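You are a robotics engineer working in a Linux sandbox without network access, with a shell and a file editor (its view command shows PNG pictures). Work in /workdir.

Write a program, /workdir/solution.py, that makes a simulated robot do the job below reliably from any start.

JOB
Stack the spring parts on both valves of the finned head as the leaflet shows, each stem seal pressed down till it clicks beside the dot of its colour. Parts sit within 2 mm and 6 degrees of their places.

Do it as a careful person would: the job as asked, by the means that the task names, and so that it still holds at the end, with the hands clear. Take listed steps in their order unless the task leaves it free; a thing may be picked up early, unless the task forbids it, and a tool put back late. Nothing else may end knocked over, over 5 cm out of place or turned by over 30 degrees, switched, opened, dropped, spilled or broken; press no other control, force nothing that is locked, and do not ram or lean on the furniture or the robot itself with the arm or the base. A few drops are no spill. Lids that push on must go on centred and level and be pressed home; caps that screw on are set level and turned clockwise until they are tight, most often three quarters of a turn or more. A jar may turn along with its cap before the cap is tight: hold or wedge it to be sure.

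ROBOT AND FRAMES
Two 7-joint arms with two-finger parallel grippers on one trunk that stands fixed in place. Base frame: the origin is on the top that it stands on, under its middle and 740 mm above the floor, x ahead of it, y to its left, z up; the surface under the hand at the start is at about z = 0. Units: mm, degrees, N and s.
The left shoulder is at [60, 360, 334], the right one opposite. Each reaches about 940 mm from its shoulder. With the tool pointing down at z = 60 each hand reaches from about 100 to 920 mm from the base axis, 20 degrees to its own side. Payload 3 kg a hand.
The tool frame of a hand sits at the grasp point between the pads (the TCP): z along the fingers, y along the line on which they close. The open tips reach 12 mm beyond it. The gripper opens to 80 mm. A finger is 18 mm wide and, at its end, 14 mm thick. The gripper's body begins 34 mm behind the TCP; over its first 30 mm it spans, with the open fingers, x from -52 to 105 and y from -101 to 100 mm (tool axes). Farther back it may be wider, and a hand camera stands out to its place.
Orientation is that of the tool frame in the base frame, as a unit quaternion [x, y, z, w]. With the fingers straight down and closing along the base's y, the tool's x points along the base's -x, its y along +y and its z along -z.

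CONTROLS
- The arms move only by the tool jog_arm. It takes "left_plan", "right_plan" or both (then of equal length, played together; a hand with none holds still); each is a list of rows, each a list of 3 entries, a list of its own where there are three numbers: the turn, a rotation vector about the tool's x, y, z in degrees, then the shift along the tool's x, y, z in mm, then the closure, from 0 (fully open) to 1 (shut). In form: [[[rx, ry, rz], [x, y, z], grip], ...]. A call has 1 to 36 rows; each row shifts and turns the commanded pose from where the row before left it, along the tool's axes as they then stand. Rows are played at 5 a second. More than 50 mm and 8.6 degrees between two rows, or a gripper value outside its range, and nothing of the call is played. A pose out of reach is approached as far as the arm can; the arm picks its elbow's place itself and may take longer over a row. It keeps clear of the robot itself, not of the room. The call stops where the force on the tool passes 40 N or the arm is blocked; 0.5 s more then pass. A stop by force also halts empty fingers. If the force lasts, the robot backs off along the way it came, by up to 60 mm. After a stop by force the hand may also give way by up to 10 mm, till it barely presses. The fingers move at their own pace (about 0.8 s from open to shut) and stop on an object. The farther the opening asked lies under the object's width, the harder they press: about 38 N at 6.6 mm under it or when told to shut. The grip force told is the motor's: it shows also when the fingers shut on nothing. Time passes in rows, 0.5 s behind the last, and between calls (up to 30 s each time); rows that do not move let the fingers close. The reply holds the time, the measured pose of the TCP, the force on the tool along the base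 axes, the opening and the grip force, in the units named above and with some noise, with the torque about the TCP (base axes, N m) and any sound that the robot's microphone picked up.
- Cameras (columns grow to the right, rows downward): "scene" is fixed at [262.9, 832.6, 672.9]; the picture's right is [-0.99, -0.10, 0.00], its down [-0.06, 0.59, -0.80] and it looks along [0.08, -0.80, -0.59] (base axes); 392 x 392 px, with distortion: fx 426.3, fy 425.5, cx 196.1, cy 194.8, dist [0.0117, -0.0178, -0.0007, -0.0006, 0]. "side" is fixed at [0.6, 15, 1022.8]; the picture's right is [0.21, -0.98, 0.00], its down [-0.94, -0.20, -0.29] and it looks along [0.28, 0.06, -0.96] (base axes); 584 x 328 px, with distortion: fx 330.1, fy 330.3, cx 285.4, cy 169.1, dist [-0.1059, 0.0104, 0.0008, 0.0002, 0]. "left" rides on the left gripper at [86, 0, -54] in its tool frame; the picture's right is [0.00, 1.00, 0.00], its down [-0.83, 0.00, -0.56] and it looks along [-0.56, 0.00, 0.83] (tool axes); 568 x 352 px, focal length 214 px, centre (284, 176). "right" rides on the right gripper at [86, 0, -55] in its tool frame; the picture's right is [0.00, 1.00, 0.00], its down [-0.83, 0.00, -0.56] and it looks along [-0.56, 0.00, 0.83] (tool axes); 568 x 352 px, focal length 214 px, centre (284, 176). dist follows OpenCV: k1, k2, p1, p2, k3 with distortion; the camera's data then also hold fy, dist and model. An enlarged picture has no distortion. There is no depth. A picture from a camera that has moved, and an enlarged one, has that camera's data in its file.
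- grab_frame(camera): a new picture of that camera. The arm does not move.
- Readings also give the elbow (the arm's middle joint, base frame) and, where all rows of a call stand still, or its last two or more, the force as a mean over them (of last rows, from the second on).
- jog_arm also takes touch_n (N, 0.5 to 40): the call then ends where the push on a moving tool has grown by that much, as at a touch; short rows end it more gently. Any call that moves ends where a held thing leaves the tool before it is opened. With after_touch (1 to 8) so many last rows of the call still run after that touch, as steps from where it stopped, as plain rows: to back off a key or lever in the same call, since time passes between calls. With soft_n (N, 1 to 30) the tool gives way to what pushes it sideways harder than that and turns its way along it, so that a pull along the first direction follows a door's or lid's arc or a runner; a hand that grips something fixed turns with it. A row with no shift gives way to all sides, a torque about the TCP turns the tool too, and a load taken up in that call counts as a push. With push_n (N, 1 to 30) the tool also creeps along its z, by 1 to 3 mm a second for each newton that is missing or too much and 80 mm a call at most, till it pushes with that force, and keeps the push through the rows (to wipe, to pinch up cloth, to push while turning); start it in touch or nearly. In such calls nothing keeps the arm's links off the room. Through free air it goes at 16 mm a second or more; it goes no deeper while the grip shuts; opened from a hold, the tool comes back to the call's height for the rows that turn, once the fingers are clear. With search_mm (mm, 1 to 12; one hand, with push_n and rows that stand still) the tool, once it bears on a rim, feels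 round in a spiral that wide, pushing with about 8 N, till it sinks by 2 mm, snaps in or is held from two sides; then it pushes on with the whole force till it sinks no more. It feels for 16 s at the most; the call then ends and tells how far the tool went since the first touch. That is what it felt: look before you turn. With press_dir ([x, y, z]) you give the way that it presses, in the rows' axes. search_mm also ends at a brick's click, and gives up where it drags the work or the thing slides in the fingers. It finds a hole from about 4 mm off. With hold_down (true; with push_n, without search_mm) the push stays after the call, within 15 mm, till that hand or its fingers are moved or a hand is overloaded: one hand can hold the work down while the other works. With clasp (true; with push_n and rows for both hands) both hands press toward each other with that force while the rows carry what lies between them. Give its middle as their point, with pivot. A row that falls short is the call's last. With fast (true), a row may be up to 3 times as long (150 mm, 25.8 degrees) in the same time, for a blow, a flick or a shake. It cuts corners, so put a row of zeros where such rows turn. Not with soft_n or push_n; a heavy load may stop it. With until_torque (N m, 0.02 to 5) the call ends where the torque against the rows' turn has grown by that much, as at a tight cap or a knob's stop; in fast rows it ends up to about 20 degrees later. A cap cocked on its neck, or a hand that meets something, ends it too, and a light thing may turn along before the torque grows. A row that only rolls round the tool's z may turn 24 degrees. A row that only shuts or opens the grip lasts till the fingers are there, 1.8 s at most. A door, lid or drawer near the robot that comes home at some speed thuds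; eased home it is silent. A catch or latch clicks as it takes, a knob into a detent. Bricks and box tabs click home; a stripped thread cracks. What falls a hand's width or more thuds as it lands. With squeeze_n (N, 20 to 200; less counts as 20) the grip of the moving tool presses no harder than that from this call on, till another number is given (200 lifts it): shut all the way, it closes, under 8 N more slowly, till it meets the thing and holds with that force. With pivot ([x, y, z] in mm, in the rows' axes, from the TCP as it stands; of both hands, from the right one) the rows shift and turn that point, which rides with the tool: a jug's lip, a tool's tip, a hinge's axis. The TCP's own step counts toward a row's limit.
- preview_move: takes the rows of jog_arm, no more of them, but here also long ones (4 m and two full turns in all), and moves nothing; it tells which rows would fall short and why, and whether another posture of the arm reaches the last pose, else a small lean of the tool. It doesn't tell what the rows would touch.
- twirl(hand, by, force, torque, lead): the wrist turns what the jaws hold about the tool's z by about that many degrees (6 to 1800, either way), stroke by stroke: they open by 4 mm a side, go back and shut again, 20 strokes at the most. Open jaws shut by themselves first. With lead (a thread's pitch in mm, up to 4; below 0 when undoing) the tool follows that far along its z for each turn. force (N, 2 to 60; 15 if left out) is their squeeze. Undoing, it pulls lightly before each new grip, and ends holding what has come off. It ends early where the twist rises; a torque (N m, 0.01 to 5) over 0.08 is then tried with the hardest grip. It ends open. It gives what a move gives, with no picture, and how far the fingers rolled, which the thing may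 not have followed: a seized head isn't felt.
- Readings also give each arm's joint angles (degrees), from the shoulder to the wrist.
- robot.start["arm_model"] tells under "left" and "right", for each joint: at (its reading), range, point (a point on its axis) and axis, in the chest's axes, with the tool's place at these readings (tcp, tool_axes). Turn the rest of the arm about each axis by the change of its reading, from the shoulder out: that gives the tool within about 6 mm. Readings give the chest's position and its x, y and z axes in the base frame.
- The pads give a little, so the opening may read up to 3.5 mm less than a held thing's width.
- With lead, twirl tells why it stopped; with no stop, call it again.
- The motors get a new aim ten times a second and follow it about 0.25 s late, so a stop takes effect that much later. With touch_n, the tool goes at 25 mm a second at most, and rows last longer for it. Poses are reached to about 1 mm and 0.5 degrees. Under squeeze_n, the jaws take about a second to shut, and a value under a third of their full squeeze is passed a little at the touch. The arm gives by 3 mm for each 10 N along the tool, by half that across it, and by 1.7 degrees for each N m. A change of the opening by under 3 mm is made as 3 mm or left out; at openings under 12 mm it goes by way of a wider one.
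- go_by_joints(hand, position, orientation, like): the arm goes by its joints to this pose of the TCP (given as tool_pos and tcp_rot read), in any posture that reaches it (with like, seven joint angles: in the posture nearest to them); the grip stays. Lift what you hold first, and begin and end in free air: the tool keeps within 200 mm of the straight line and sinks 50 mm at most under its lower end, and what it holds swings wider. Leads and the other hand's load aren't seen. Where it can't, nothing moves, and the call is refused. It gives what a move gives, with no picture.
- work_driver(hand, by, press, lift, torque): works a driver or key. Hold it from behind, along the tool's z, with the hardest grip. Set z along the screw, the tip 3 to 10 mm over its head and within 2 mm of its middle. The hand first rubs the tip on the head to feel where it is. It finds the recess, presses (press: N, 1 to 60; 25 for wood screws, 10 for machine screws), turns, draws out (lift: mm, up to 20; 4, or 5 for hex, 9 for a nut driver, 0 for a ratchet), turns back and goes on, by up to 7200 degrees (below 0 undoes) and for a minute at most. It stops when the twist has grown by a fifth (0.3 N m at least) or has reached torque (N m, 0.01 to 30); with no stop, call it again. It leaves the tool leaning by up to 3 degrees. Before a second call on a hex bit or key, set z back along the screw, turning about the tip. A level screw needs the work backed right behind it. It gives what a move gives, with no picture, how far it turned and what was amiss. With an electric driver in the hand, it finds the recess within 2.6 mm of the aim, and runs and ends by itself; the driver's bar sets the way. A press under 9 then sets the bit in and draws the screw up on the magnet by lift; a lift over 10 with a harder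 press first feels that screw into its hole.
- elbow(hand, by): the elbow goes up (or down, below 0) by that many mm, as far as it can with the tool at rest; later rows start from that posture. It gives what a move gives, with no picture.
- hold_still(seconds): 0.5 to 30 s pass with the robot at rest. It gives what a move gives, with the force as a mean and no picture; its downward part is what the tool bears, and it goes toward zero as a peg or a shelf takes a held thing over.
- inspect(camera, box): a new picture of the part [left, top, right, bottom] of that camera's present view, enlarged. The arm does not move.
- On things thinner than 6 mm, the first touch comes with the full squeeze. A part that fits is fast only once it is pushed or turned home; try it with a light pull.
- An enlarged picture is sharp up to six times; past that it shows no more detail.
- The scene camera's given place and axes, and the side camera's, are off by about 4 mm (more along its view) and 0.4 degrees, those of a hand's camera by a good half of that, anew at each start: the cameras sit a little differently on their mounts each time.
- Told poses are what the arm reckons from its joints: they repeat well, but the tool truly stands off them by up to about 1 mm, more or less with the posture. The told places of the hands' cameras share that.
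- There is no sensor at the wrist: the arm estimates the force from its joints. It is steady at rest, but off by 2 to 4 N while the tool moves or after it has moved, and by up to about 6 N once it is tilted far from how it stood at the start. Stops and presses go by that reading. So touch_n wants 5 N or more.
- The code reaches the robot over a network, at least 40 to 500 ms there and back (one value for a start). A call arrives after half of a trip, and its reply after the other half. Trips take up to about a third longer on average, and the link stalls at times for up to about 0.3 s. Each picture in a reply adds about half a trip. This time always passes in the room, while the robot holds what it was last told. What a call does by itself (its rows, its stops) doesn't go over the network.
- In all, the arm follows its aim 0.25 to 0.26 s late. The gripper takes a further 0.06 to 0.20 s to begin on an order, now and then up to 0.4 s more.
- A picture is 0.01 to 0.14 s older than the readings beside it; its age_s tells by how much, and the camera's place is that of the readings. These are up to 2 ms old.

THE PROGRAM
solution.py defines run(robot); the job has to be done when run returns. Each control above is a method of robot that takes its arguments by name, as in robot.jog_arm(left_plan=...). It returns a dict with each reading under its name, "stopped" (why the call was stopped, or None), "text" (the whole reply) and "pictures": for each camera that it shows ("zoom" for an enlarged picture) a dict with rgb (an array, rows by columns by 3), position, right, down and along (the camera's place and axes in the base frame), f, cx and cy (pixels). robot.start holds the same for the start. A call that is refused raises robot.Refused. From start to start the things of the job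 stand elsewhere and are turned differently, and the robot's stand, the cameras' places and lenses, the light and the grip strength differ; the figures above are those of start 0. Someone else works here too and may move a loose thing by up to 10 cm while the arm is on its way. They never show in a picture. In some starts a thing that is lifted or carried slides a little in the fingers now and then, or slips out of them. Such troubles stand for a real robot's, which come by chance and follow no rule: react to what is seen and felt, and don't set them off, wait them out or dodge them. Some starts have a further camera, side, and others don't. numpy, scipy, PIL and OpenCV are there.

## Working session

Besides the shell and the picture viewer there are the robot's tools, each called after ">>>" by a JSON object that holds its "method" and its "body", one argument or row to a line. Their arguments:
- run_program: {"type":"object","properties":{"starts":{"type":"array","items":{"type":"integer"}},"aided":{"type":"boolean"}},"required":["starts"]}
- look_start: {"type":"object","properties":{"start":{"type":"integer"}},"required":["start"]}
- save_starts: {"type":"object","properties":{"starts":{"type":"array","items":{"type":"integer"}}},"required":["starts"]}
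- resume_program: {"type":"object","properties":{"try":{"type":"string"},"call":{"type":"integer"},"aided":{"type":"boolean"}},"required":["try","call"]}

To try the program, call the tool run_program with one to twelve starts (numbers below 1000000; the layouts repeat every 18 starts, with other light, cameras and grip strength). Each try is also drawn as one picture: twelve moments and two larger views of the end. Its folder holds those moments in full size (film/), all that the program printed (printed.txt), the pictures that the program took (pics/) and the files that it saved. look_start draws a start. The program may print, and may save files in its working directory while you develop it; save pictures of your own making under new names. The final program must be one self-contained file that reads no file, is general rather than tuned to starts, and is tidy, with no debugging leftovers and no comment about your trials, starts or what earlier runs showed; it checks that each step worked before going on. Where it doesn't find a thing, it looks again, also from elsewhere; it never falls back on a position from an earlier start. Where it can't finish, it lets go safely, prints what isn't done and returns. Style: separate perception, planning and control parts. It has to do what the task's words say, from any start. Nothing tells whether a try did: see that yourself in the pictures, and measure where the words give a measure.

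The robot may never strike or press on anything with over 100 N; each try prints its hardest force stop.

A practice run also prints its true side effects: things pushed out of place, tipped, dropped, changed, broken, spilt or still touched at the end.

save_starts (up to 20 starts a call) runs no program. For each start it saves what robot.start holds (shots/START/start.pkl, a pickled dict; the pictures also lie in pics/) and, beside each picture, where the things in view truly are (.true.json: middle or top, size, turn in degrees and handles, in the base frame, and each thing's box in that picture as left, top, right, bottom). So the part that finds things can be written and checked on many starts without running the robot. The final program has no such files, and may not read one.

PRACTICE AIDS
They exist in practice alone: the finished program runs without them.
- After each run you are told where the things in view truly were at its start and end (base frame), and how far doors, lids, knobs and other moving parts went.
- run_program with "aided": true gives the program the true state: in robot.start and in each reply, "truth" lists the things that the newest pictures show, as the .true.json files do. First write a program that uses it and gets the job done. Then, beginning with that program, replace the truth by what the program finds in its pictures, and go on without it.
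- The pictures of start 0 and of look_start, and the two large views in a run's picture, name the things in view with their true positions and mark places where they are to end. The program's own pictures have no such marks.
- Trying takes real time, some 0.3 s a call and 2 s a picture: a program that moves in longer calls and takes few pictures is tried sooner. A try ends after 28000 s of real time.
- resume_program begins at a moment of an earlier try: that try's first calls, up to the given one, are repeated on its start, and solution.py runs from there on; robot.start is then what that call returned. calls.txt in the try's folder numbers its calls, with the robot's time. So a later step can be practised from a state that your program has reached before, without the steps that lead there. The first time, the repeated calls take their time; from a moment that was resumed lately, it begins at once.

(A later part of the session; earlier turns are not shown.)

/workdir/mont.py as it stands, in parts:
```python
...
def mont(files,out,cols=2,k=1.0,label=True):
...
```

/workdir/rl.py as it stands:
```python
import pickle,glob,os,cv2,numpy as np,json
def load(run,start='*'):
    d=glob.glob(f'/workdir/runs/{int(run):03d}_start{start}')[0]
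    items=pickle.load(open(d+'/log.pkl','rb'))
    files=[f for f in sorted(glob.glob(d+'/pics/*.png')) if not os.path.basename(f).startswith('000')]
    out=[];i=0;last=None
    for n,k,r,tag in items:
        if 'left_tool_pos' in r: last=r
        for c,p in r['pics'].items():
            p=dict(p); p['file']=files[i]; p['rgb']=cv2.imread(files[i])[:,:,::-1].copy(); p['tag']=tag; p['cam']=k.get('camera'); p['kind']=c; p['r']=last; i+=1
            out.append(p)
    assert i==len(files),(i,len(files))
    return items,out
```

```bash
cd /workdir && ls && wc -l src/* && cat src/a_geometry.py src/b_models.py
```

```text
_all.py
cal14.npz
cal8_left.npy
cal8_right.npy
dev.py
geo.py
lib0.py
mont.py
pics
rl.py
runs
shots
solution.py
src
start0
t_a.py
t_ba.py
t_ba2.py
t_c.py
t_head.py
t_list.py
t_m.py
t_m2.py
t_m3.py
t_m4.py
t_m5.py
t_mont.py
t_n.py
t_o.py
t_p.py
v
   92 src/a_geometry.py
  188 src/b_models.py
  317 src/c_fit.py
  597 total
"""Stack the spring parts on both valves of the finned head.

The leaflet's order is: seats, stem seals (each pressed till it clicks, beside the dot of its
colour), inner springs, outer springs, retainers.

The file has five parts: geometry, the models of the things, perception (pictures to poses),
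planning (poses to clear ways) and control (the arms, and the job itself).
Units are mm, degrees, N and s. Poses are in the base frame unless a name says otherwise.
"""
from dataclasses import dataclass
from functools import cached_property
from itertools import product

import cv2
import numpy as np
from scipy.optimize import least_squares
from scipy.spatial.transform import Rotation


# ======================================================================================
# Geometry
# ======================================================================================

X, Y, Z = np.eye(3)


def vec(*values):
    return np.array(values, float)


def unit(v):
    return v / np.maximum(np.linalg.norm(v, axis=-1, keepdims=True), 1e-9)


def norm(v):
    return float(np.linalg.norm(v))


def turn(rotvec):
    """The rotation matrix of a rotation vector in degrees."""
    return Rotation.from_rotvec(np.radians(rotvec)).as_matrix()


def rotvec(matrix):
    return np.degrees(Rotation.from_matrix(matrix).as_rotvec())


def swing(a, b):
    """The smallest rotation that takes the unit vector a to b."""
    axis = np.cross(a, b)
    return turn(unit(axis) * np.degrees(np.arctan2(norm(axis), a @ b)))


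def bearing(v):
    return float(np.degrees(np.arctan2(v[1], v[0])))


def wrapped(angle):
    return (angle + 180.0) % 360.0 - 180.0


class Pose:
    """A rigid frame. pose @ other chains two frames; pose @ points carries points out of it."""

    def __init__(self, p=(0, 0, 0), R=None):
        self.p = np.array(p, float)
        self.R = np.eye(3) if R is None else np.array(R, float)

    def __matmul__(self, other):
        if isinstance(other, Pose):
            return Pose(self.R @ other.p + self.p, self.R @ other.R)
        return np.asarray(other, float) @ self.R.T + self.p

    def inv(self):
        return Pose(-self.R.T @ self.p, self.R.T)

    def shifted(self, by):
        return Pose(self.p + by, self.R)

    def turned(self, by):
        """Turned about its own origin by a rotation vector in the outer frame."""
        return Pose(self.p, turn(by) @ self.R)

    @property
    def axis(self):
        return self.R[:, 2]

    @property
    def lean(self):
        """The angle between its z and the vertical."""
        return float(np.degrees(np.arccos(np.clip(self.R[2, 2], -1, 1))))


# ======================================================================================
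# Models. Each shape tells which points are inside it and which edges it shows to an eye,
# both in its own frame.
# ======================================================================================

def circle(radius, centre, count):
    """Points on a level circle, and the tangents there."""
    a = np.arange(count) * 2 * np.pi / count
    c, s, zero = np.cos(a), np.sin(a), np.zeros(count)
    return centre + radius * np.stack([c, s, zero], 1), np.stack([-s, c, zero], 1)


def joined(curves):
    return tuple(np.concatenate(parts) for parts in zip(*curves))


class Turned:
    """A solid of revolution, from its section: corners (radius, z), z from its underside."""

    GRAIN = 0.05
    spins = (0,)

    def __init__(self, section):
        section = np.array(section, float)
        self.radius, self.height = section[:, 0].max(), np.ptp(section[:, 1])
        self.section = section - (0, self.height / 2)
        size = np.ceil(vec(self.height, self.radius) / self.GRAIN).astype(int) + 2
        filled = cv2.fillPoly(np.zeros(size, np.uint8), [np.rint(section / self.GRAIN).astype(np.int32)], 1)
        self.filled = cv2.erode(filled, np.ones((3, 3)), borderValue=0).astype(bool)

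    def inside(self, q):
        row = np.rint((q[..., 2] + self.height / 2) / self.GRAIN).astype(int)
        col = np.rint(np.hypot(q[..., 0], q[..., 1]) / self.GRAIN).astype(int)
        rows, cols = self.filled.shape
        return self.filled[np.clip(row, 0, rows - 1), np.clip(col, 0, cols - 1)]

    def edges(self, eye, up):
        curves = [circle(r, z * Z, int(16 + 3.5 * r)) for r, z in self.section]
        wall = self.section[self.section[:, 0] == self.radius, 1]
        distance = np.hypot(eye[0], eye[1])
        if np.ptp(wall) > 5 and distance > 2 * self.radius:
            for side in (-1, 1):
                a = np.arctan2(eye[1], eye[0]) + side * np.arccos(self.radius / distance)
                line = [(self.radius * np.cos(a), self.radius * np.sin(a), z)
                        for z in np.arange(wall.min() + 0.5, wall.max())]
                curves.append((np.array(line), np.tile(Z, (len(line), 1))))
        return joined(curves)

    def skin(self, eye):
        """Points amid its faces."""
        middles = (self.section + np.roll(self.section, 1, 0)) / 2
        lengths = np.linalg.norm(self.section - np.roll(self.section, 1, 0), axis=1)
        return np.concatenate([circle(r, z * Z, int(r * length / 2) + 1)[0]
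                               for (r, z), length in zip(middles, lengths)])


class Coil:
    """A right-handed spring. The wire's middle line climbs by rise; its end turns climb less."""

    spins = tuple(range(0, 360, 20))

    def __init__(self, radius, height, middle, wire, turns, rise, end_turns, end_rise, shiny=False):
        self.radius, self.height, self.middle, self.wire = radius, height, middle, wire
        self.turns, self.shiny = turns, shiny
        self.knots = (vec(0, end_turns, turns - end_turns, turns),
                      vec(0, end_rise, rise - end_rise, rise) - rise / 2)
        t = np.arange(0.02, turns, 1 / 37)
        self.line = self.at(t)
        self.tangents = unit(self.at(t + 0.01) - self.at(t - 0.01))

    def at(self, t):
        a = 2 * np.pi * t
        return np.stack([self.middle * np.cos(a), self.middle * np.sin(a), np.interp(t, *self.knots)], -1)

    def inside(self, q):
        phase = np.arctan2(q[..., 1], q[..., 0]) / (2 * np.pi) % 1
        t = np.rint(np.interp(q[..., 2], *self.knots[::-1]) - phase) + phase
        t += 1.0 * (t < 0) - 1.0 * (t > self.turns)
        across = np.hypot(q[..., 0], q[..., 1]) - self.middle
        return np.hypot(across, q[..., 2] - np.interp(t, *self.knots)) < 0.93 * self.wire

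    def edges(self, eye, up):
        out = unit(np.cross(self.tangents, eye - self.line))
        out, line, tangents = joined([(side * out, self.line, self.tangents) for side in (-1, 1)])
        keep = (out @ up > -0.2) | (not self.shiny)     # a shiny wire's underside mirrors the ground
        return (line + self.wire * out)[keep], tangents[keep]

    def skin(self, eye):
        return self.line + self.wire * unit(eye - self.line)


class Boxes:
    """Boxes along the frame's axes, each as its ranges in x, y and z."""

    def __init__(self, ranges):
        ranges = np.sort(np.array(ranges, float), axis=2)
        self.middles, self.halves = ranges.mean(2), np.ptp(ranges, axis=2) / 2
        signs = np.array([(x, y, z) for x in (-1, 1) for y in (-1, 1) for z in (-1, 1)])
        self.corners = (self.middles[:, None] + signs * self.halves[:, None]).reshape(-1, 3)
        self.radius, self.height = np.linalg.norm(self.corners, axis=1).max(), 0.0

    def inside(self, q):
        return np.all(np.abs(q[..., None, :] - self.middles) < self.halves, -1).any(-1)

    def distance(self, q):
        beyond = np.abs(q[..., None, :] - self.middles) - self.halves
        return (np.linalg.norm(np.maximum(beyond, 0), axis=-1) + np.minimum(beyond.max(-1), 0)).min(-1)


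TIP = 12.3                                      # how far the finger tips reach beyond the TCP
FULL_OPENING = 80.0
HAND_BODY = [((-32, 32), (-102, 102), (-100, -34)),
             ((-53, 0), (-45, 45), (-100, -42)),
             ((0, 107), (-40, 40), (-110, -45)),
             ((-60, 60), (-60, 60), (-280, -100))]


def finger_boxes(opening):
    half = opening / 2
    return [box for side in (-1, 1) for box in (
        ((-9.5, 9.5), side * vec(half - 0.4, half + 14.5), (-7, TIP)),
        ((-11, 11), side * vec(half + 7, half + 28), (-37, -7)))]


DECK_Z = 58.0                                   # the head's top face over the table
STEM_TOP = 49.0                                 # over the deck
VALVES = {"red": vec(29, 0, 0), "green": vec(-29, 0, 0)}
DOTS = {colour: valve + (0, -26, 0.15) for colour, valve in VALVES.items()}
LEAFLET_WIDTH, LEAFLET_TOP = 420.0, vec(135, 0, 265)    # its top, from the middle of its front foot
TRAY_FLOOR = 5.0


class Head:
    """The finned head: origin amid the deck, x from the green valve to the red one."""

    radius, height = 34.0, 100.0
    holes = [vec(x, y, -0.35) for x in (-48, 48) for y in (-27, 27)]

    def inside(self, q):
        r, z = np.hypot(np.abs(q[..., 0]) - VALVES["red"][0], q[..., 1]), q[..., 2]
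        return (z > 0) & (z < STEM_TOP + 1) & (r < np.where(z < 15, 7, 4.5))

    def edges(self, eye, up):
        return joined([circle(5.3, dot, 48) for dot in DOTS.values()]
                      + [circle(2.97, hole, 20) for hole in self.holes])


HEAD = Head()


@dataclass(frozen=True)
class Kind:
    """A kind of part. Heights are those of its middle, unless they say otherwise."""
    name: str
    shape: object
    tint: object        # how well a colour (red over green, green over blue, lightness) suits it
    least_tint: float
    stock_z: float      # its height in its tray
    hold: float         # the TCP's height over its middle when it is gripped
    place: float        # its height over the deck when it is in place
    entry: float        # its height over the deck when it comes to the first close fit


def seal_kind(colour, tint):
    section = [(6.1, 0), (7.47, 0), (7.47, 8.5), (7, 9.9), (6.2, 11.2), (5.75, 12), (3.55, 12), (3.55, 7), (6.1, 7)]
    return Kind(f"{colour} stem seal", Turned(section), tint, 0.25, stock_z=11, hold=8, place=13, entry=48)


SEAT = Kind("spring seat",
            Turned([(6.2, 0), (15.45, 0), (15.45, 2.5), (11.08, 2.5), (11.08, 4), (10.08, 5), (6.2, 5)]),
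            lambda u, v, light: np.minimum(v - u, 0.9 - v + u), 0.08,
            stock_z=15.5, hold=8, place=2.5, entry=16.5)
SEALS = {"red": seal_kind("red", lambda u, v, light: u - 0.7 * np.abs(v)),
         "green": seal_kind("green", lambda u, v, light: -u + 0.3 * np.minimum(v, 0))}
INNER = Kind("inner spring", Coil(11, 35, 9.67, 1.0, 7.0, 32.15, 0.9, 1.47, shiny=True),
             lambda u, v, light: -np.abs(u) - np.abs(v), -0.45,
             stock_z=22.5, hold=10, place=22.5, entry=36.5)
OUTER = Kind("outer spring", Coil(15, 40, 13.09, 1.73, 5.6, 37.3, 1.08, 3.4),
             lambda u, v, light: np.minimum(-v, 0.1 - u), 0.2,
             stock_z=25, hold=12, place=22.5, entry=60)
RETAINER = Kind("spring retainer",
                Turned([(3.9, 0), (8.5, 0), (8.5, 6), (14.43, 6), (14.43, 8.5), (14.05, 9), (5.13, 9)]),
                lambda u, v, light: -0.5 * light - u - np.abs(v + 0.1), 0.0,
                stock_z=15.5, hold=10, place=41, entry=53.5)

STEPS = [(kind or SEALS[colour], colour) for kind in (SEAT, None, INNER, OUTER, RETAINER) for colour in VALVES]
```

```bash
cd /workdir && cat src/c_fit.py && cat dev.py && cat t_c.py
```

```text
# ======================================================================================
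# Perception
# ======================================================================================

def sample(image, uv, how=cv2.INTER_LINEAR):
    uv = np.atleast_2d(uv).astype(np.float32)
    grid = uv if uv.ndim == 3 else uv[:, None]
    values = cv2.remap(image, grid[..., 0], grid[..., 1], how, borderMode=cv2.BORDER_REPLICATE)
    return values if uv.ndim == 3 else values[:, 0]


def told_camera(picture):
    axes = np.array([picture["right"], picture["down"], picture["along"]], float).T
    left, _, right = np.linalg.svd(axes)
    return Pose(picture["position"], left @ right)


class View:
    """A hand camera's picture, with the poses of the camera and of its tool."""

    def __init__(self, picture, correction, tool=None, screens=()):
        self.rgb = np.asarray(picture["rgb"], np.float32)
        self.f = float(picture["f"])
        self.centre = vec(picture["cx"], picture["cy"]) - 0.5
        self.told = told_camera(picture)
        self.camera = self.told @ correction
        self.tool = tool
        self.screens = list(screens)            # (shape, pose) of things that hide others

    def project(self, points):
        q = (np.asarray(points, float) - self.camera.p) @ self.camera.R
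        return self.centre + self.f * q[..., :2] / np.maximum(q[..., 2:], 1e-3)

    def rays(self, uv):
        xy = (np.asarray(uv, float) - self.centre) / self.f
        return np.concatenate([xy, np.ones_like(xy[..., :1])], -1) @ self.camera.R.T

    def on_level(self, uv, z):
        """Where the rays of these pixels meet the height z."""
        rays = self.rays(uv)
        return self.camera.p + rays * (z - self.camera.p[2]) / np.minimum(rays[..., 2:], -1e-3)

    def depth(self, points):
        return (points - self.camera.p) @ self.camera.axis

    def scale(self, point):
        """Pixels per mm at this point."""
        return self.f / max(self.depth(point), 1.0)

    def pull(self, points, directions):
        """How fast the points' pixels go along these picture directions as the points move."""
        slant = -np.sum(directions * (self.project(points) - self.centre), 1, keepdims=True)
        return np.hstack([self.f * directions, slant]) @ self.camera.R.T / self.depth(points)[:, None]

    def shows(self, uv, margin=3):
        size = self.rgb.shape[1::-1]
        return np.all((uv > margin) & (uv < np.subtract(size, margin + 1)), axis=-1)

    @cached_property
    def smooth(self):
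        return cv2.GaussianBlur(self.rgb, (0, 0), 0.7)

    @cached_property
    def edge_field(self):
        """Per pixel, the edge's normal as a doubled angle; its length nears 1 at clear edges."""
        gx, gy = (cv2.Sobel(self.smooth, cv2.CV_32F, *d, scale=1 / 8) for d in ((1, 0), (0, 1)))
        xx, yy, xy = (gx * gx).sum(2), (gy * gy).sum(2), (gx * gy).sum(2)
        size = np.sqrt(xx + yy) + 1e-3
        return np.dstack([xx - yy, 2 * xy]) / (size * (size + 8))[..., None]

    @cached_property
    def colours(self):
        """Per pixel, the logarithms of red over green, of green over blue and of the lightness."""
        r, g, b = np.log(self.rgb + 12).transpose(2, 0, 1)
        return np.dstack([r - g, g - b, g - np.log(140, dtype=np.float32)])


def hidden(points, eye, screens):
    """Which points lie behind one of the screens, a list of (shape, pose), for this eye."""
    covered = np.zeros(len(points), bool)
    for shape, pose in screens:
        into = pose.inv()
        start = into @ points
        ray = unit(into @ eye - start)
        reach = np.hypot(shape.radius, shape.height / 2)
        nearest = -np.sum(start * ray, 1)
        half = np.sqrt(np.maximum(reach ** 2 - np.sum(start ** 2, 1) + nearest ** 2, 0))
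        near, far = np.maximum(nearest - half, 0.3), nearest + half
        ask = np.flatnonzero((half > 0) & (far > near) & ~covered)
        steps = near[ask, None] + (far - near)[ask, None] * np.linspace(0, 1, 40) ** 1.3
        covered[ask] = shape.inside(start[ask, None] + steps[..., None] * ray[ask, None]).any(1)
    return covered


def visible_edges(shape, pose, view):
    """The model's edge points that the view should show, their pixels and their normals there."""
    points, tangents = shape.edges(pose.inv() @ view.camera.p, pose.R[2])
    points, tangents = pose @ points, tangents @ pose.R.T
    uv = view.project(points)
    keep = view.shows(uv) & ~hidden(points, view.camera.p, [(shape, pose)] + view.screens)
    along = unit(view.project(points + 0.1 * tangents) - uv)
    return points[keep], uv[keep], along[keep, ::-1] * (1, -1)


def snap(view, uv, normals, reach):
    """The signed distance to the best edge within reach along each normal, and its weight."""
    step, span = 0.25, 3
    s = np.arange(-reach - (span + 1) * step, reach + (span + 1.5) * step, step)
    profile = sample(view.smooth, uv[:, None] + s[None, :, None] * normals[:, None], cv2.INTER_CUBIC)
    slope = np.linalg.norm(profile[:, 2 * span:] - profile[:, :-2 * span], axis=2) / (2 * span * step)
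    before, here, after = slope[:, :-2], slope[:, 1:-1], slope[:, 2:]
    s = s[span + 1:-span - 1]
    peaks = np.where((here >= before) & (here > after), here, 0)
    k, best = np.arange(len(uv)), (np.sqrt(peaks) / (1 + (s / reach) ** 2)).argmax(1)
    a, b, c = before[k, best], here[k, best], after[k, best]
    offset = s[best] + step * np.clip(0.5 * (a - c) / np.minimum(a - 2 * b + c, -1e-6), -1, 1)
    return offset, peaks[k, best] ** 2 / (peaks[k, best] ** 2 + 6.0 ** 2)


def leeway(shift, turns, axes=np.eye(3)):
    """The covariance of a pose that may be off by these shifts and turns along the given axes."""
    both = np.kron(np.eye(2), axes)
    return both @ np.diag(np.square(np.concatenate([np.broadcast_to(shift, 3), np.broadcast_to(turns, 3)]))) @ both.T


def refine(shape, pose, views, guess, doubt):
    """Move the model till its edges lie on the pictures' edges; doubt is the guess's leeway."""
    stiffness = np.linalg.inv(doubt)
    for reach in (3.5, 3, 2.5, 2, 1.5, 1.5):
        rows, gaps, trust = [np.zeros((0, 6))], [[]], [[]]
        for view in views:
            points, uv, normals = visible_edges(shape, pose, view)
            if len(points):
                offset, weight = snap(view, uv, normals, reach)
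                pull = view.pull(points, normals)
                rows.append(np.hstack([pull, np.radians(np.cross(points - pose.p, pull))]))
                gaps.append(offset)
                trust.append(weight)
        rows, gaps, trust = np.concatenate(rows), np.concatenate(gaps), np.concatenate(trust)
        drift = np.concatenate([pose.p - guess.p, rotvec(pose.R @ guess.R.T)])
        step = np.zeros(6)
        for _ in range(5):
            weight = 0.3 * trust / (1 + ((gaps - rows @ step) / (0.5 * reach)) ** 2) ** 2
            step = np.linalg.solve(rows.T * weight @ rows + stiffness, rows.T * weight @ gaps - stiffness @ drift)
        pose = pose.shifted(step[:3]).turned(step[3:])
    return pose


def agreement(shape, pose, view):
    """From 0 to 1: how much of the model's visible edges the picture has, too."""
    _, uv, normals = visible_edges(shape, pose, view)
    if len(uv) < 25:
        return 0.0
    slack = max(1.0, 0.2 * view.scale(pose.p))
    offset, weight = snap(view, uv, normals, 1.5 * slack)
    field = sample(view.edge_field, uv + offset[:, None] * normals)
    aligned = np.sum(unit(field) * doubled(normals), 1)
    return float(np.mean(weight * np.clip(aligned, 0, 1) ** 2 * np.exp(-(offset / slack) ** 2 / 2)))


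def doubled(normals):
    return np.stack([normals[:, 0] ** 2 - normals[:, 1] ** 2, 2 * normals[:, 0] * normals[:, 1]], 1)


def slide(shape, guesses, view, reach, doubt):
    """Slide each guess over the picture by up to reach mm. Gives (score, pose, guess), best first."""
    scale = view.scale(guesses[0].p)
    shrink = min(1.0, 2.5 / scale)
    margin = int(reach * scale * shrink) + 1
    field = cv2.resize(view.edge_field, None, fx=shrink, fy=shrink, interpolation=cv2.INTER_AREA)
    field = np.pad(cv2.GaussianBlur(field, (0, 0), 0.7), [(margin, margin + 2)] * 2 + [(0, 0)])
    results = []
    for guess in guesses:
        _, uv, normals = visible_edges(shape, guess, view)
        if len(uv) < 25:
            continue
        cells = np.rint((uv + 0.5) * shrink - 0.5).astype(int)
        (left, top), (right, bottom) = cells.min(0), cells.max(0) + 1
        pattern = np.zeros((bottom - top, right - left, 2), np.float32)
        np.add.at(pattern, (cells[:, 1] - top, cells[:, 0] - left), doubled(normals) / len(uv))
        scores = cv2.matchTemplate(field[top:bottom + 2 * margin, left:right + 2 * margin], pattern, cv2.TM_CCORR)
        _, score, _, best = cv2.minMaxLoc(scores)
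        pull, spread = view.pull(np.tile(guess.p, (2, 1)), np.eye(2)), doubt[:3, :3]
        shift = spread @ pull.T @ np.linalg.solve(pull @ spread @ pull.T, (vec(*best) - margin) / shrink)
        results.append((score, guess.shifted(shift), guess))
    return sorted(results, key=lambda result: -result[0])


@dataclass
class Fit:
    pose: Pose
    score: float


def locate(shape, guesses, view, reach, doubt, tries=4):
    """The best fit of the model near any of the guesses."""
    best = Fit(guesses[0], 0.0)
    for _, pose, guess in slide(shape, guesses, view, reach, doubt)[:tries]:
        pose = refine(shape, pose, [view], guess, doubt)
        best = max(best, Fit(pose, agreement(shape, pose, view)), key=lambda fit: fit.score)
    return best


def spun(shape, pose):
    """The pose, turned about its own axis in all the ways in which the shape looks different."""
    return [pose.turned(pose.axis * spin) for spin in shape.spins]


def tint_of(kind, pose, view):
    """How well the colour on the model's visible faces suits the kind."""
    points = pose @ kind.shape.skin(pose.inv() @ view.camera.p)
    uv = view.project(points)
    keep = view.shows(uv) & ~hidden(points, view.camera.p, [(kind.shape, pose)] + view.screens)
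    return float(np.percentile(kind.tint(*sample(view.colours, uv[keep]).T), 60)) if keep.any() else -np.inf


class Map:
    """A picture's colours laid out on a level plane, in cells of CELL mm."""

    CELL = 2.0
    XS, YS = np.arange(60, 660, CELL), np.arange(-600, 600, CELL)

    def __init__(self, view, z):
        x, y = np.meshgrid(self.XS, self.YS, indexing="ij")
        self.view, self.points = view, np.dstack([x, y, np.full_like(x, z)])
        uv = view.project(self.points)
        self.seen = view.shows(uv)
        self.colours = sample(view.colours, uv).transpose(2, 0, 1)

    def spots(self, tint, radius, leaflet, count):
        """The places, in front of the leaflet, that suit the tint better than their surroundings do."""
        suit = tint(*self.colours).astype(np.float32)
        blurred = cv2.GaussianBlur(suit, (0, 0), 0.5 * radius / self.CELL)
        size = 2 * int(1.6 * radius / self.CELL) + 3
        contrast = blurred - cv2.morphologyEx(blurred, cv2.MORPH_OPEN, disc(size))
        contrast -= 0.5 * np.maximum(cv2.dilate(blurred, disc(size)) - blurred, 0)
        peaks = (contrast == cv2.dilate(contrast, disc(size))) & (contrast > 0.03) & self.seen
        peaks &= ~on_leaflet(self.view, self.points, leaflet)
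        order = np.argsort(-contrast[peaks])[:count]
        return self.points[peaks][order], contrast[peaks][order]


def disc(size):
    return cv2.getStructuringElement(cv2.MORPH_ELLIPSE, (size, size))


def on_leaflet(view, points, leaflet):
    """Which points are in line with the leaflet, whose drawings look like the parts."""
    eye, rays = leaflet.inv() @ view.camera.p, (points - view.camera.p) @ leaflet.R
    normal = np.cross(LEAFLET_TOP, Y)
    hits = eye - rays * ((eye @ normal) / np.minimum(rays @ normal, -1e-6))[..., None]
    return (hits[..., 2] > -3) & (np.abs(hits[..., 1]) < LEAFLET_WIDTH / 2 + 8) & (rays @ normal < 0)


def find_leaflet(view):
    """The leaflet's front foot: a straight step, as long as it is wide, from the table's colour to white."""
    plan = Map(view, 0.0)
    warmth = plan.colours[0] + plan.colours[1]
    white = np.clip(1 - 2 * warmth / np.median(warmth[plan.seen]), -1, 1).astype(np.float32)
    white *= plan.seen & (plan.colours[2] > -0.5)
    x, y = np.meshgrid(*[np.arange(-260, 261, Map.CELL)] * 2, indexing="ij")
    best = Fit(None, 0.45)
    for angle in np.arange(-45, 46, 1.5):
        frame = turn(Z * angle)
        back, along = x * frame[0, 0] + y * frame[1, 0], np.abs(x * frame[0, 1] + y * frame[1, 1])
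        behind, within = (back > 0) & (back < 8), along < LEAFLET_WIDTH / 2
        paper = behind & within
        table = (back < 0) & (back > -8) & within | behind & ~within & (along < LEAFLET_WIDTH / 2 + 45)
        pattern = (paper / paper.sum() - table / table.sum()).astype(np.float32) / 2
        _, score, _, (col, row) = cv2.minMaxLoc(cv2.filter2D(white, -1, pattern, borderType=cv2.BORDER_CONSTANT))
        if score > best.score:
            best = Fit(Pose(plan.points[row, col], frame), score)
    return best.pose


def head_guesses(view, leaflet):
    """Poses of the head from pairs of a red and a green spot that lie as far apart as its dots."""
    plan = Map(view, DECK_Z)
    spots = [zip(*plan.spots(SEALS[colour].tint, 5.3, leaflet, 12)) for colour in ("red", "green")]
    pairs = []
    for (red, a), (green, b) in product(*spots):
        misfit = abs(norm(red - green) - norm(DOTS["red"] - DOTS["green"]))
        if misfit < 6:
            frame = turn(Z * bearing(red - green))
            middle = (red + green) / 2 - frame @ (DOTS["red"] + DOTS["green"]) / 2
            pairs.append((min(a, b) / (1 + (misfit / 4) ** 2), Pose(middle, frame)))
    return [pose for _, pose in sorted(pairs, key=lambda pair: -pair[0])]


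def fit_head(view, guess, reach):
    guesses = [guess.turned(Z * angle) for angle in np.arange(-0.6 * reach, 0.6 * reach + 0.1, 1.5)]
    fit = locate(HEAD, guesses, view, reach, leeway((20, 20, 1.5), (0.01, 0.01, 5)), tries=2)
    return fit.pose if fit.score > 0.45 else None


def calibrate(sightings):
    """Where a hand's camera truly sits, from sightings (view, head) of the head standing still.

    Gives the correction to the told camera pose, and how far in mm the sightings still disagree.
    """
    dots = np.array(list(DOTS.values()))
    seen = [(view, view.project(head @ dots), view.scale(head.p)) for view, head in sightings]

    def misfits(x):
        correction, head = Pose(x[:3], turn(x[3:6])), Pose((x[6], x[7], DECK_Z), turn(Z * x[8]))
        gaps = []
        for view, uv, scale in seen:
            q = (view.told @ correction).inv() @ (head @ dots)
            gaps.append((view.centre + view.f * q[:, :2] / q[:, 2:] - uv).ravel() / scale)
        return np.concatenate(gaps)

    head = sightings[-1][1]
    start = vec(0, 0, 0, 0, 0, 0, head.p[0], head.p[1], bearing(head.R[:, 0]))
    x = least_squares(lambda x: np.concatenate([misfits(x) / 0.12, x[:3] / 2.5, x[3:6] / 0.25]), start).x
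    return Pose(x[:3], turn(x[3:6])), float(np.sqrt(np.mean(misfits(x) ** 2)))

import glob,os
_src=''.join(open(f).read() for f in sorted(glob.glob('/workdir/src/[a-y]_*.py')))
exec(compile(_src,'/workdir/_all.py','exec'))
open('/workdir/_all.py','w').write(_src)
import rl,mont
np.set_printoptions(suppress=True,precision=2,linewidth=200)
def corr(m): return Pose(m[:3],turn(m[3:6]))
def overlay(view,items,k=1,crop=None):
    im=cv2.resize(view.rgb[:,:,::-1].clip(0,255).astype(np.uint8),None,fx=k,fy=k,interpolation=cv2.INTER_CUBIC)
    for shape,pose in items:
        _,uv,_=visible_edges(shape,pose,view)
        for u in uv: cv2.circle(im,tuple(np.rint(((u+.5)*k-.5)*16).astype(int)),12,(255,0,255),-1,cv2.LINE_AA,4)
    if crop is not None:
        c=(view.project(items[0][1].p)*k).astype(int); r=int(crop*view.f/view.depth(items[0][1].p)*k)
        im=cv2.copyMakeBorder(im,r,r,r,r,0)[c[1]:c[1]+2*r,c[0]:c[0]+2*r]
        im=cv2.resize(im,(400,400),interpolation=cv2.INTER_AREA)
    return im
import json
def layout(s):
    th={}
    for f in glob.glob(f'/workdir/shots/{s%18}/pics/*.true.json'):
        for t in json.load(open(f))['things']: th[(t['name'],tuple(t['centre']))]=t
    return list(th.values())
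from dev import *
import time
KINDS=[SEAT,SEALS['red'],SEALS['green'],INNER,OUTER,RETAINER]
for s in (3,6,9,13,15):
    it,P=rl.load(9,s); L=layout(s)
    for p in P:
        if not p['tag'].endswith('survey') or p['kind']=='zoom': continue
        v=View(p,Pose()); t0=time.time(); lf=find_leaflet(v); t1=time.time()
        t=[t for t in L if t['name']=='spring leaflet'][0]; fr=turn(Z*(t['yaw']+90)); e=np.array(t['centre'])-fr@[96.5,0,133]
        hg=head_guesses(v,lf); th=[t for t in L if t['name']=='finned head'][0]
        print(s,p['cam'],'leaflet err',(lf.p-e)@fr,round(bearing(lf.R[:,0])-t['yaw']-90,1),'%.1fs'%(t1-t0),'head',[(h.p[:2]-th['centre'][:2],round(wrapped(bearing(h.R[:,0])-th['yaw']),1)) for h in hg])
        out=''
        for k in KINDS:
            pts,c=Map(v,k.stock_z).spots(k.tint,k.shape.radius,lf,7); T=np.array([t['centre'] for t in L if t['name']==k.name]).reshape(-1,3)
            out+='   '+k.name[:9]+':'+' '.join(('[%.2f|%.0f]'%(b,d) if d<15 else '%.2f'%b) for q,b in zip(pts,c) for d in [np.linalg.norm(T-q,axis=1).min() if len(T) else 99])+'\n'
        if p['cam']=='right' or s==15: print(out,end='')
```

```bash
cd /workdir && cat lib0.py rl.py mont.py && ls runs && ls shots | head -30
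```

```text
import numpy as np, pickle
from scipy.spatial.transform import Rotation as Rot
def down(yaw):
    return Rot.from_euler('z',yaw,degrees=True)*Rot.from_quat([0,1,0,0])
class A:
    def __init__(s,robot):
        s.robot=robot; s.r=robot.start; s.grip={'left':0.,'right':0.}
    def pose(s,h):
        return np.array(s.r[h+'_tool_pos'],float),Rot.from_quat(s.r[h+'_tcp_rot'])
    def rows(s,h,p,R,step=45,rstep=8,p0=None,R0=None,grip=None):
        if p0 is None: p0,R0=s.pose(h)
        p=np.array(p,float)
        rv=(R0.inv()*R).as_rotvec(degrees=True)
        n=int(max(1,np.ceil(np.linalg.norm(p-p0)/step),np.ceil(np.linalg.norm(rv)/rstep)))
        out=[];Rc=R0
        for i in range(n):
            out.append([list(rv/n),list(Rc.inv().apply((p-p0)/n)),s.grip[h] if grip is None else grip])
            Rc=Rc*Rot.from_rotvec(rv/n,degrees=True)
        return out
    def jog(s,h,rows,**k):
        s.r=s.robot.jog_arm(**{h+'_plan':rows},**k); return s.r
    def go(s,h,p,R,step=45,**k):
        s.jog(h,s.rows(h,p,R,step),**k)
        q,Q=s.pose(h)
        0 and print(h,'go',np.round(p,1),'err',np.round(q-p,1),np.round((Q*R.inv()).as_rotvec(degrees=True),2),s.r['stopped'],s.r[h+'_contact_force'],s.r[h+'_joint angles'])
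        return s.r
def proj(pic,P):
    d=np.array(P,float)-pic['position']
    z=d@pic['along']
    return np.array([pic['cx']+pic['f']*(d@pic['right'])/z,pic['cy']+pic['f']*(d@pic['down'])/z])
def zoom(robot,h,pic,P,k=6):
    u,v=proj(pic,P); w,hh=568/k/2,352/k/2
    u=np.clip(u,w,568-w); v=np.clip(v,hh,352-hh)
    return robot.inspect(camera=h,box=[u-w,v-hh,u+w,v+hh])
class Kin:
    def __init__(s,start,h):
        m=start['arm_model'][h]
        s.q0=np.array(m['at'],float); s.lim=np.array(m['range'],float)
        c=np.array(start['chest position'],float)
        s.pt=np.array(m['point'],float)+c; s.ax=np.array(m['axis'],float); s.ax/=np.linalg.norm(s.ax,axis=1)[:,None]
        s.tcp=np.array(m['tcp'],float)+c; s.R=Rot.from_matrix(np.array(m['tool_axes']).T).as_matrix()
    def fk(s,q):
        R=np.eye(3);t=np.zeros(3);P=[];Ax=[]
        for i in range(7):
            P.append(R@s.pt[i]+t);Ax.append(R@s.ax[i])
            Ri=Rot.from_rotvec(s.ax[i]*np.radians(q[i]-s.q0[i])).as_matrix()
            t=t+R@(s.pt[i]-Ri@s.pt[i]); R=R@Ri
        return R@s.tcp+t,R@s.R,np.array(P),np.array(Ax)
    def ik(s,p,R,q,fix=None,it=60):
        q=np.array(q,float)
        for _ in range(it):
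            t,Q,P,Ax=s.fk(q)
            e=np.r_[(p-t)/300,Rot.from_matrix(R@Q.T).as_rotvec()]
            if np.linalg.norm(e)<1e-4: return q
            J=np.vstack([np.cross(Ax,t-P).T/300,Ax.T])
            if fix is not None: J[:,fix]=0
            dq=J.T@np.linalg.solve(J@J.T+1e-4*np.eye(6),e)
            dq*=min(1,0.3/np.abs(dq).max())
            q=np.clip(q+np.degrees(dq),s.lim[:,0],s.lim[:,1])
        return None
def gobj(a,h,k,q):
    p,R,_,_=k.fk(q)
    a.r=a.robot.go_by_joints(hand=h,position=list(p),orientation=list(Rot.from_matrix(R).as_quat()),like=list(q))
    print(h,'gobj',np.round(q),np.round(p),a.r[h+'_joint angles'],a.r['stopped'],a.r['time'])
class Log:
    def __init__(s,robot):
        s.robot=robot; s.start=robot.start; s.Refused=robot.Refused; s.items=[]; s.tag=''
    def __getattr__(s,n):
        f=getattr(s.robot,n)
        def g(**k):
            r=f(**k)
            d={a:b for a,b in r.items() if a!='pictures'}
            d['pics']={c:{a:b for a,b in p.items() if a!='rgb'} for c,p in r['pictures'].items()}
            s.items.append((n,k,d,s.tag)); return r
        return g
    def save(s): pickle.dump(s.items,open('log.pkl','wb'))
def fine(a,h,p,R,n=2):
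    for i in range(n): a.go(h,p,R)
def view(robot,a,h,tag,pts):
    robot.tag=tag
    pic=robot.grab_frame(camera=h)['pictures'][h]
    for P,k in pts: zoom(robot,h,pic,P,k)
def truth(robot,name,cam):
    r=robot.grab_frame(camera=cam)
    return [t for t in r['truth'] if t['name']==name]
import pickle,glob,os,cv2,numpy as np,json
def load(run,start='*'):
    d=glob.glob(f'/workdir/runs/{int(run):03d}_start{start}')[0]
    items=pickle.load(open(d+'/log.pkl','rb'))
    files=[f for f in sorted(glob.glob(d+'/pics/*.png')) if not os.path.basename(f).startswith('000')]
    out=[];i=0;last=None
    for n,k,r,tag in items:
        if 'left_tool_pos' in r: last=r
        for c,p in r['pics'].items():
            p=dict(p); p['file']=files[i]; p['rgb']=cv2.imread(files[i])[:,:,::-1].copy(); p['tag']=tag; p['cam']=k.get('camera'); p['kind']=c; p['r']=last; i+=1
            out.append(p)
    assert i==len(files),(i,len(files))
    return items,out
import sys,cv2,numpy as np
def mont(files,out,cols=2,k=1.0,label=True):
    ims=[cv2.imread(f) if isinstance(f,str) else f for f in files]
    ims=[cv2.resize(i,None,fx=k,fy=k,interpolation=cv2.INTER_CUBIC if k>1 else cv2.INTER_AREA) for i in ims]
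    H=max(i.shape[0] for i in ims);W=max(i.shape[1] for i in ims)
    rows=(len(ims)+cols-1)//cols
    c=np.zeros((rows*H,cols*W,3),np.uint8)
    for n,i in enumerate(ims):
        r,q=divmod(n,cols); c[r*H:r*H+i.shape[0],q*W:q*W+i.shape[1]]=i
        if label and isinstance(files[n],str): cv2.putText(c,files[n].split('/')[-1][:-4],(q*W+3,r*H+14),0,0.5,(0,0,255),1)
    cv2.imwrite(out,c)
if __name__=='__main__':
    mont(sys.argv[4:],sys.argv[1],int(sys.argv[2]),float(sys.argv[3]))
002_start0
003_start0
004_start9
005_start9
006_start9
007_start1
008_start2
009_start0
009_start13
009_start15
009_start3
009_start6
009_start9
010_start2
011_start2
012_start2
013_start2
014_start2
0
1
10
11
12
13
14
15
16
17
2
3
4
5
6
7
8
9
```

```bash
cd /workdir && cat > t_v.py <<'E'
from dev import *
ims=[]
for s in (3,6,9,13,15):
    it,P=rl.load(9,s)
    print(s,[(p['tag'],p['kind']) for p in P][:14], len(P))
    for p in P:
        if p['tag'].endswith('survey') and p['kind']!='zoom' and p['cam']=='right': ims.append(p['file'])
mont.mont(ims[:4],'v/surv.png',2,1.6)
E
python t_v.py; python - <<'E'
import json
print(json.dumps(json.load(open('/workdir/start0/pics/000_side.json')))[:600])
import glob
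print(glob.glob('/workdir/shots/0/pics/*'))
d=json.load(open(glob.glob('/workdir/shots/0/pics/*side.true.json')[0]))
for t in d['things']: print(t)
E
```

```text
3 [('rightsurvey', 'right'), ('rightsurvey', 'zoom'), ('rightsurvey', 'zoom'), ('x', 'right'), ('right0', 'right'), ('right0', 'zoom'), ('right70', 'right'), ('right70', 'zoom'), ('right140', 'right'), ('right140', 'zoom'), ('right200', 'right'), ('right200', 'zoom'), ('rightfinger0', 'zoom'), ('rightfinger0', 'zoom')] 30
6 [('rightsurvey', 'right'), ('rightsurvey', 'zoom'), ('rightsurvey', 'zoom'), ('x', 'right'), ('right0', 'right'), ('right0', 'zoom'), ('right70', 'right'), ('right70', 'zoom'), ('right140', 'right'), ('right140', 'zoom'), ('right200', 'right'), ('right200', 'zoom'), ('rightfinger0', 'zoom'), ('rightfinger0', 'zoom')] 30
9 [('rightsurvey', 'right'), ('rightsurvey', 'zoom'), ('rightsurvey', 'zoom'), ('x', 'right'), ('right0', 'right'), ('right0', 'zoom'), ('right70', 'right'), ('right70', 'zoom'), ('right140', 'right'), ('right140', 'zoom'), ('right200', 'right'), ('right200', 'zoom'), ('rightfinger0', 'zoom'), ('rightfinger0', 'zoom')] 30
13 [('rightsurvey', 'right'), ('rightsurvey', 'zoom'), ('rightsurvey', 'zoom'), ('x', 'right'), ('right0', 'right'), ('right0', 'zoom'), ('right70', 'right'), ('right70', 'zoom'), ('right140', 'right'), ('right140', 'zoom'), ('right200', 'right'), ('right200', 'zoom'), ('rightfinger0', 'zoom'), ('rightfinger0', 'zoom')] 30
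15 [('rightsurvey', 'right'), ('rightsurvey', 'zoom'), ('rightsurvey', 'zoom'), ('x', 'right'), ('right0', 'right'), ('right0', 'zoom'), ('right70', 'right'), ('right70', 'zoom'), ('right140', 'right'), ('right140', 'zoom'), ('right200', 'right'), ('right200', 'zoom'), ('rightfinger0', 'zoom'), ('rightfinger0', 'zoom')] 30
{"position": [0.6, 15.0, 1022.8], "right": [0.2105, -0.9776, 0.0], "down": [-0.9369, -0.2017, -0.2856], "along": [0.2792, 0.0601, -0.9583], "f": 330.1, "cx": 285.4, "cy": 169.1, "fy": 330.3, "dist": [-0.1059, 0.0104, 0.0008, 0.0002, 0], "model": "radial", "age_s": 0.109}
['/workdir/shots/0/pics/000_scene.png', '/workdir/shots/0/pics/000_left.json', '/workdir/shots/0/pics/000_left.png', '/workdir/shots/0/pics/000_side.true.json', '/workdir/shots/0/pics/000_scene.json', '/workdir/shots/0/pics/000_scene.true.json', '/workdir/shots/0/pics/000_right.true.json', '/workdir/shots/0/pics/000_right.png', '/workdir/shots/0/pics/000_left.true.json', '/workdir/shots/0/pics/000_side.json', '/workdir/shots/0/pics/000_right.json', '/workdir/shots/0/pics/000_side.png']
{'name': 'finned head', 'centre': [193.0, 26.0, 54.0], 'size': [150.0, 120.0, 107.0], 'yaw': 162.0, 'tilt': 0, 'foot_top_z': [0.0, 107.0], 'box': [267, 174, 321, 231]}
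{'name': 'spring seat', 'centre': [222.0, 205.0, 16.0], 'size': [31.0, 31.0, 5.0], 'yaw': -90.0, 'tilt': 0, 'foot_top_z': [13.0, 18.0], 'box': [236, 177, 245, 186]}
{'name': 'inner spring', 'centre': [229.0, -141.0, 23.0], 'size': [22.0, 22.0, 35.0], 'yaw': -98.0, 'tilt': 0, 'foot_top_z': [5.0, 40.0], 'box': [346, 197, 354, 205]}
{'name': 'outer spring', 'centre': [220.0, -210.0, 25.0], 'size': [30.0, 30.0, 40.0], 'yaw': -98.0, 'tilt': 0, 'foot_top_z': [5.0, 45.0], 'box': [365, 203, 378, 215]}
{'name': 'spring retainer', 'centre': [222.0, 315.0, 16.0], 'size': [29.0, 29.0, 9.0], 'yaw': -90.0, 'tilt': 0, 'foot_top_z': [11.0, 20.0], 'box': [202, 170, 212, 179]}
{'name': 'spring seat', 'centre': [278.0, 205.0, 16.0], 'size': [31.0, 31.0, 5.0], 'yaw': -90.0, 'tilt': 0, 'foot_top_z': [13.0, 18.0], 'box': [240, 160, 250, 170]}
{'name': 'inner spring', 'centre': [285.0, -149.0, 23.0], 'size': [22.0, 22.0, 35.0], 'yaw': -98.0, 'tilt': 0, 'foot_top_z': [5.0, 40.0], 'box': [350, 181, 359, 189]}
{'name': 'outer spring', 'centre': [275.0, -218.0, 25.0], 'size': [30.0, 30.0, 40.0], 'yaw': -98.0, 'tilt': 0, 'foot_top_z': [5.0, 45.0], 'box': [370, 186, 383, 198]}
{'name': 'spring retainer', 'centre': [278.0, 315.0, 16.0], 'size': [29.0, 29.0, 9.0], 'yaw': -90.0, 'tilt': 0, 'foot_top_z': [11.0, 20.0], 'box': [207, 154, 217, 162]}
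{'name': 'green stem seal', 'centre': [222.0, 260.0, 11.0], 'size': [15.0, 15.0, 12.0], 'yaw': -90.0, 'tilt': 0, 'foot_top_z': [5.0, 17.0]}
{'name': 'red stem seal', 'centre': [278.0, 260.0, 11.0], 'size': [15.0, 15.0, 12.0], 'yaw': -90.0, 'tilt': 0, 'foot_top_z': [5.0, 17.0]}
{'name': 'spring leaflet', 'centre': [516.0, 94.0, 133.0], 'size': [420.0, 193.0, 265.0], 'yaw': -73.0, 'tilt': 0, 'foot_top_z': [0.0, 265.0], 'box': [217, 41, 371, 139]}
{'name': 'seal tray', 'centre': [250.0, 260.0, 9.0], 'size': [180.0, 130.0, 18.0], 'yaw': -90.0, 'tilt': 0, 'foot_top_z': [0.0, 18.0], 'box': [195, 147, 258, 195]}
```

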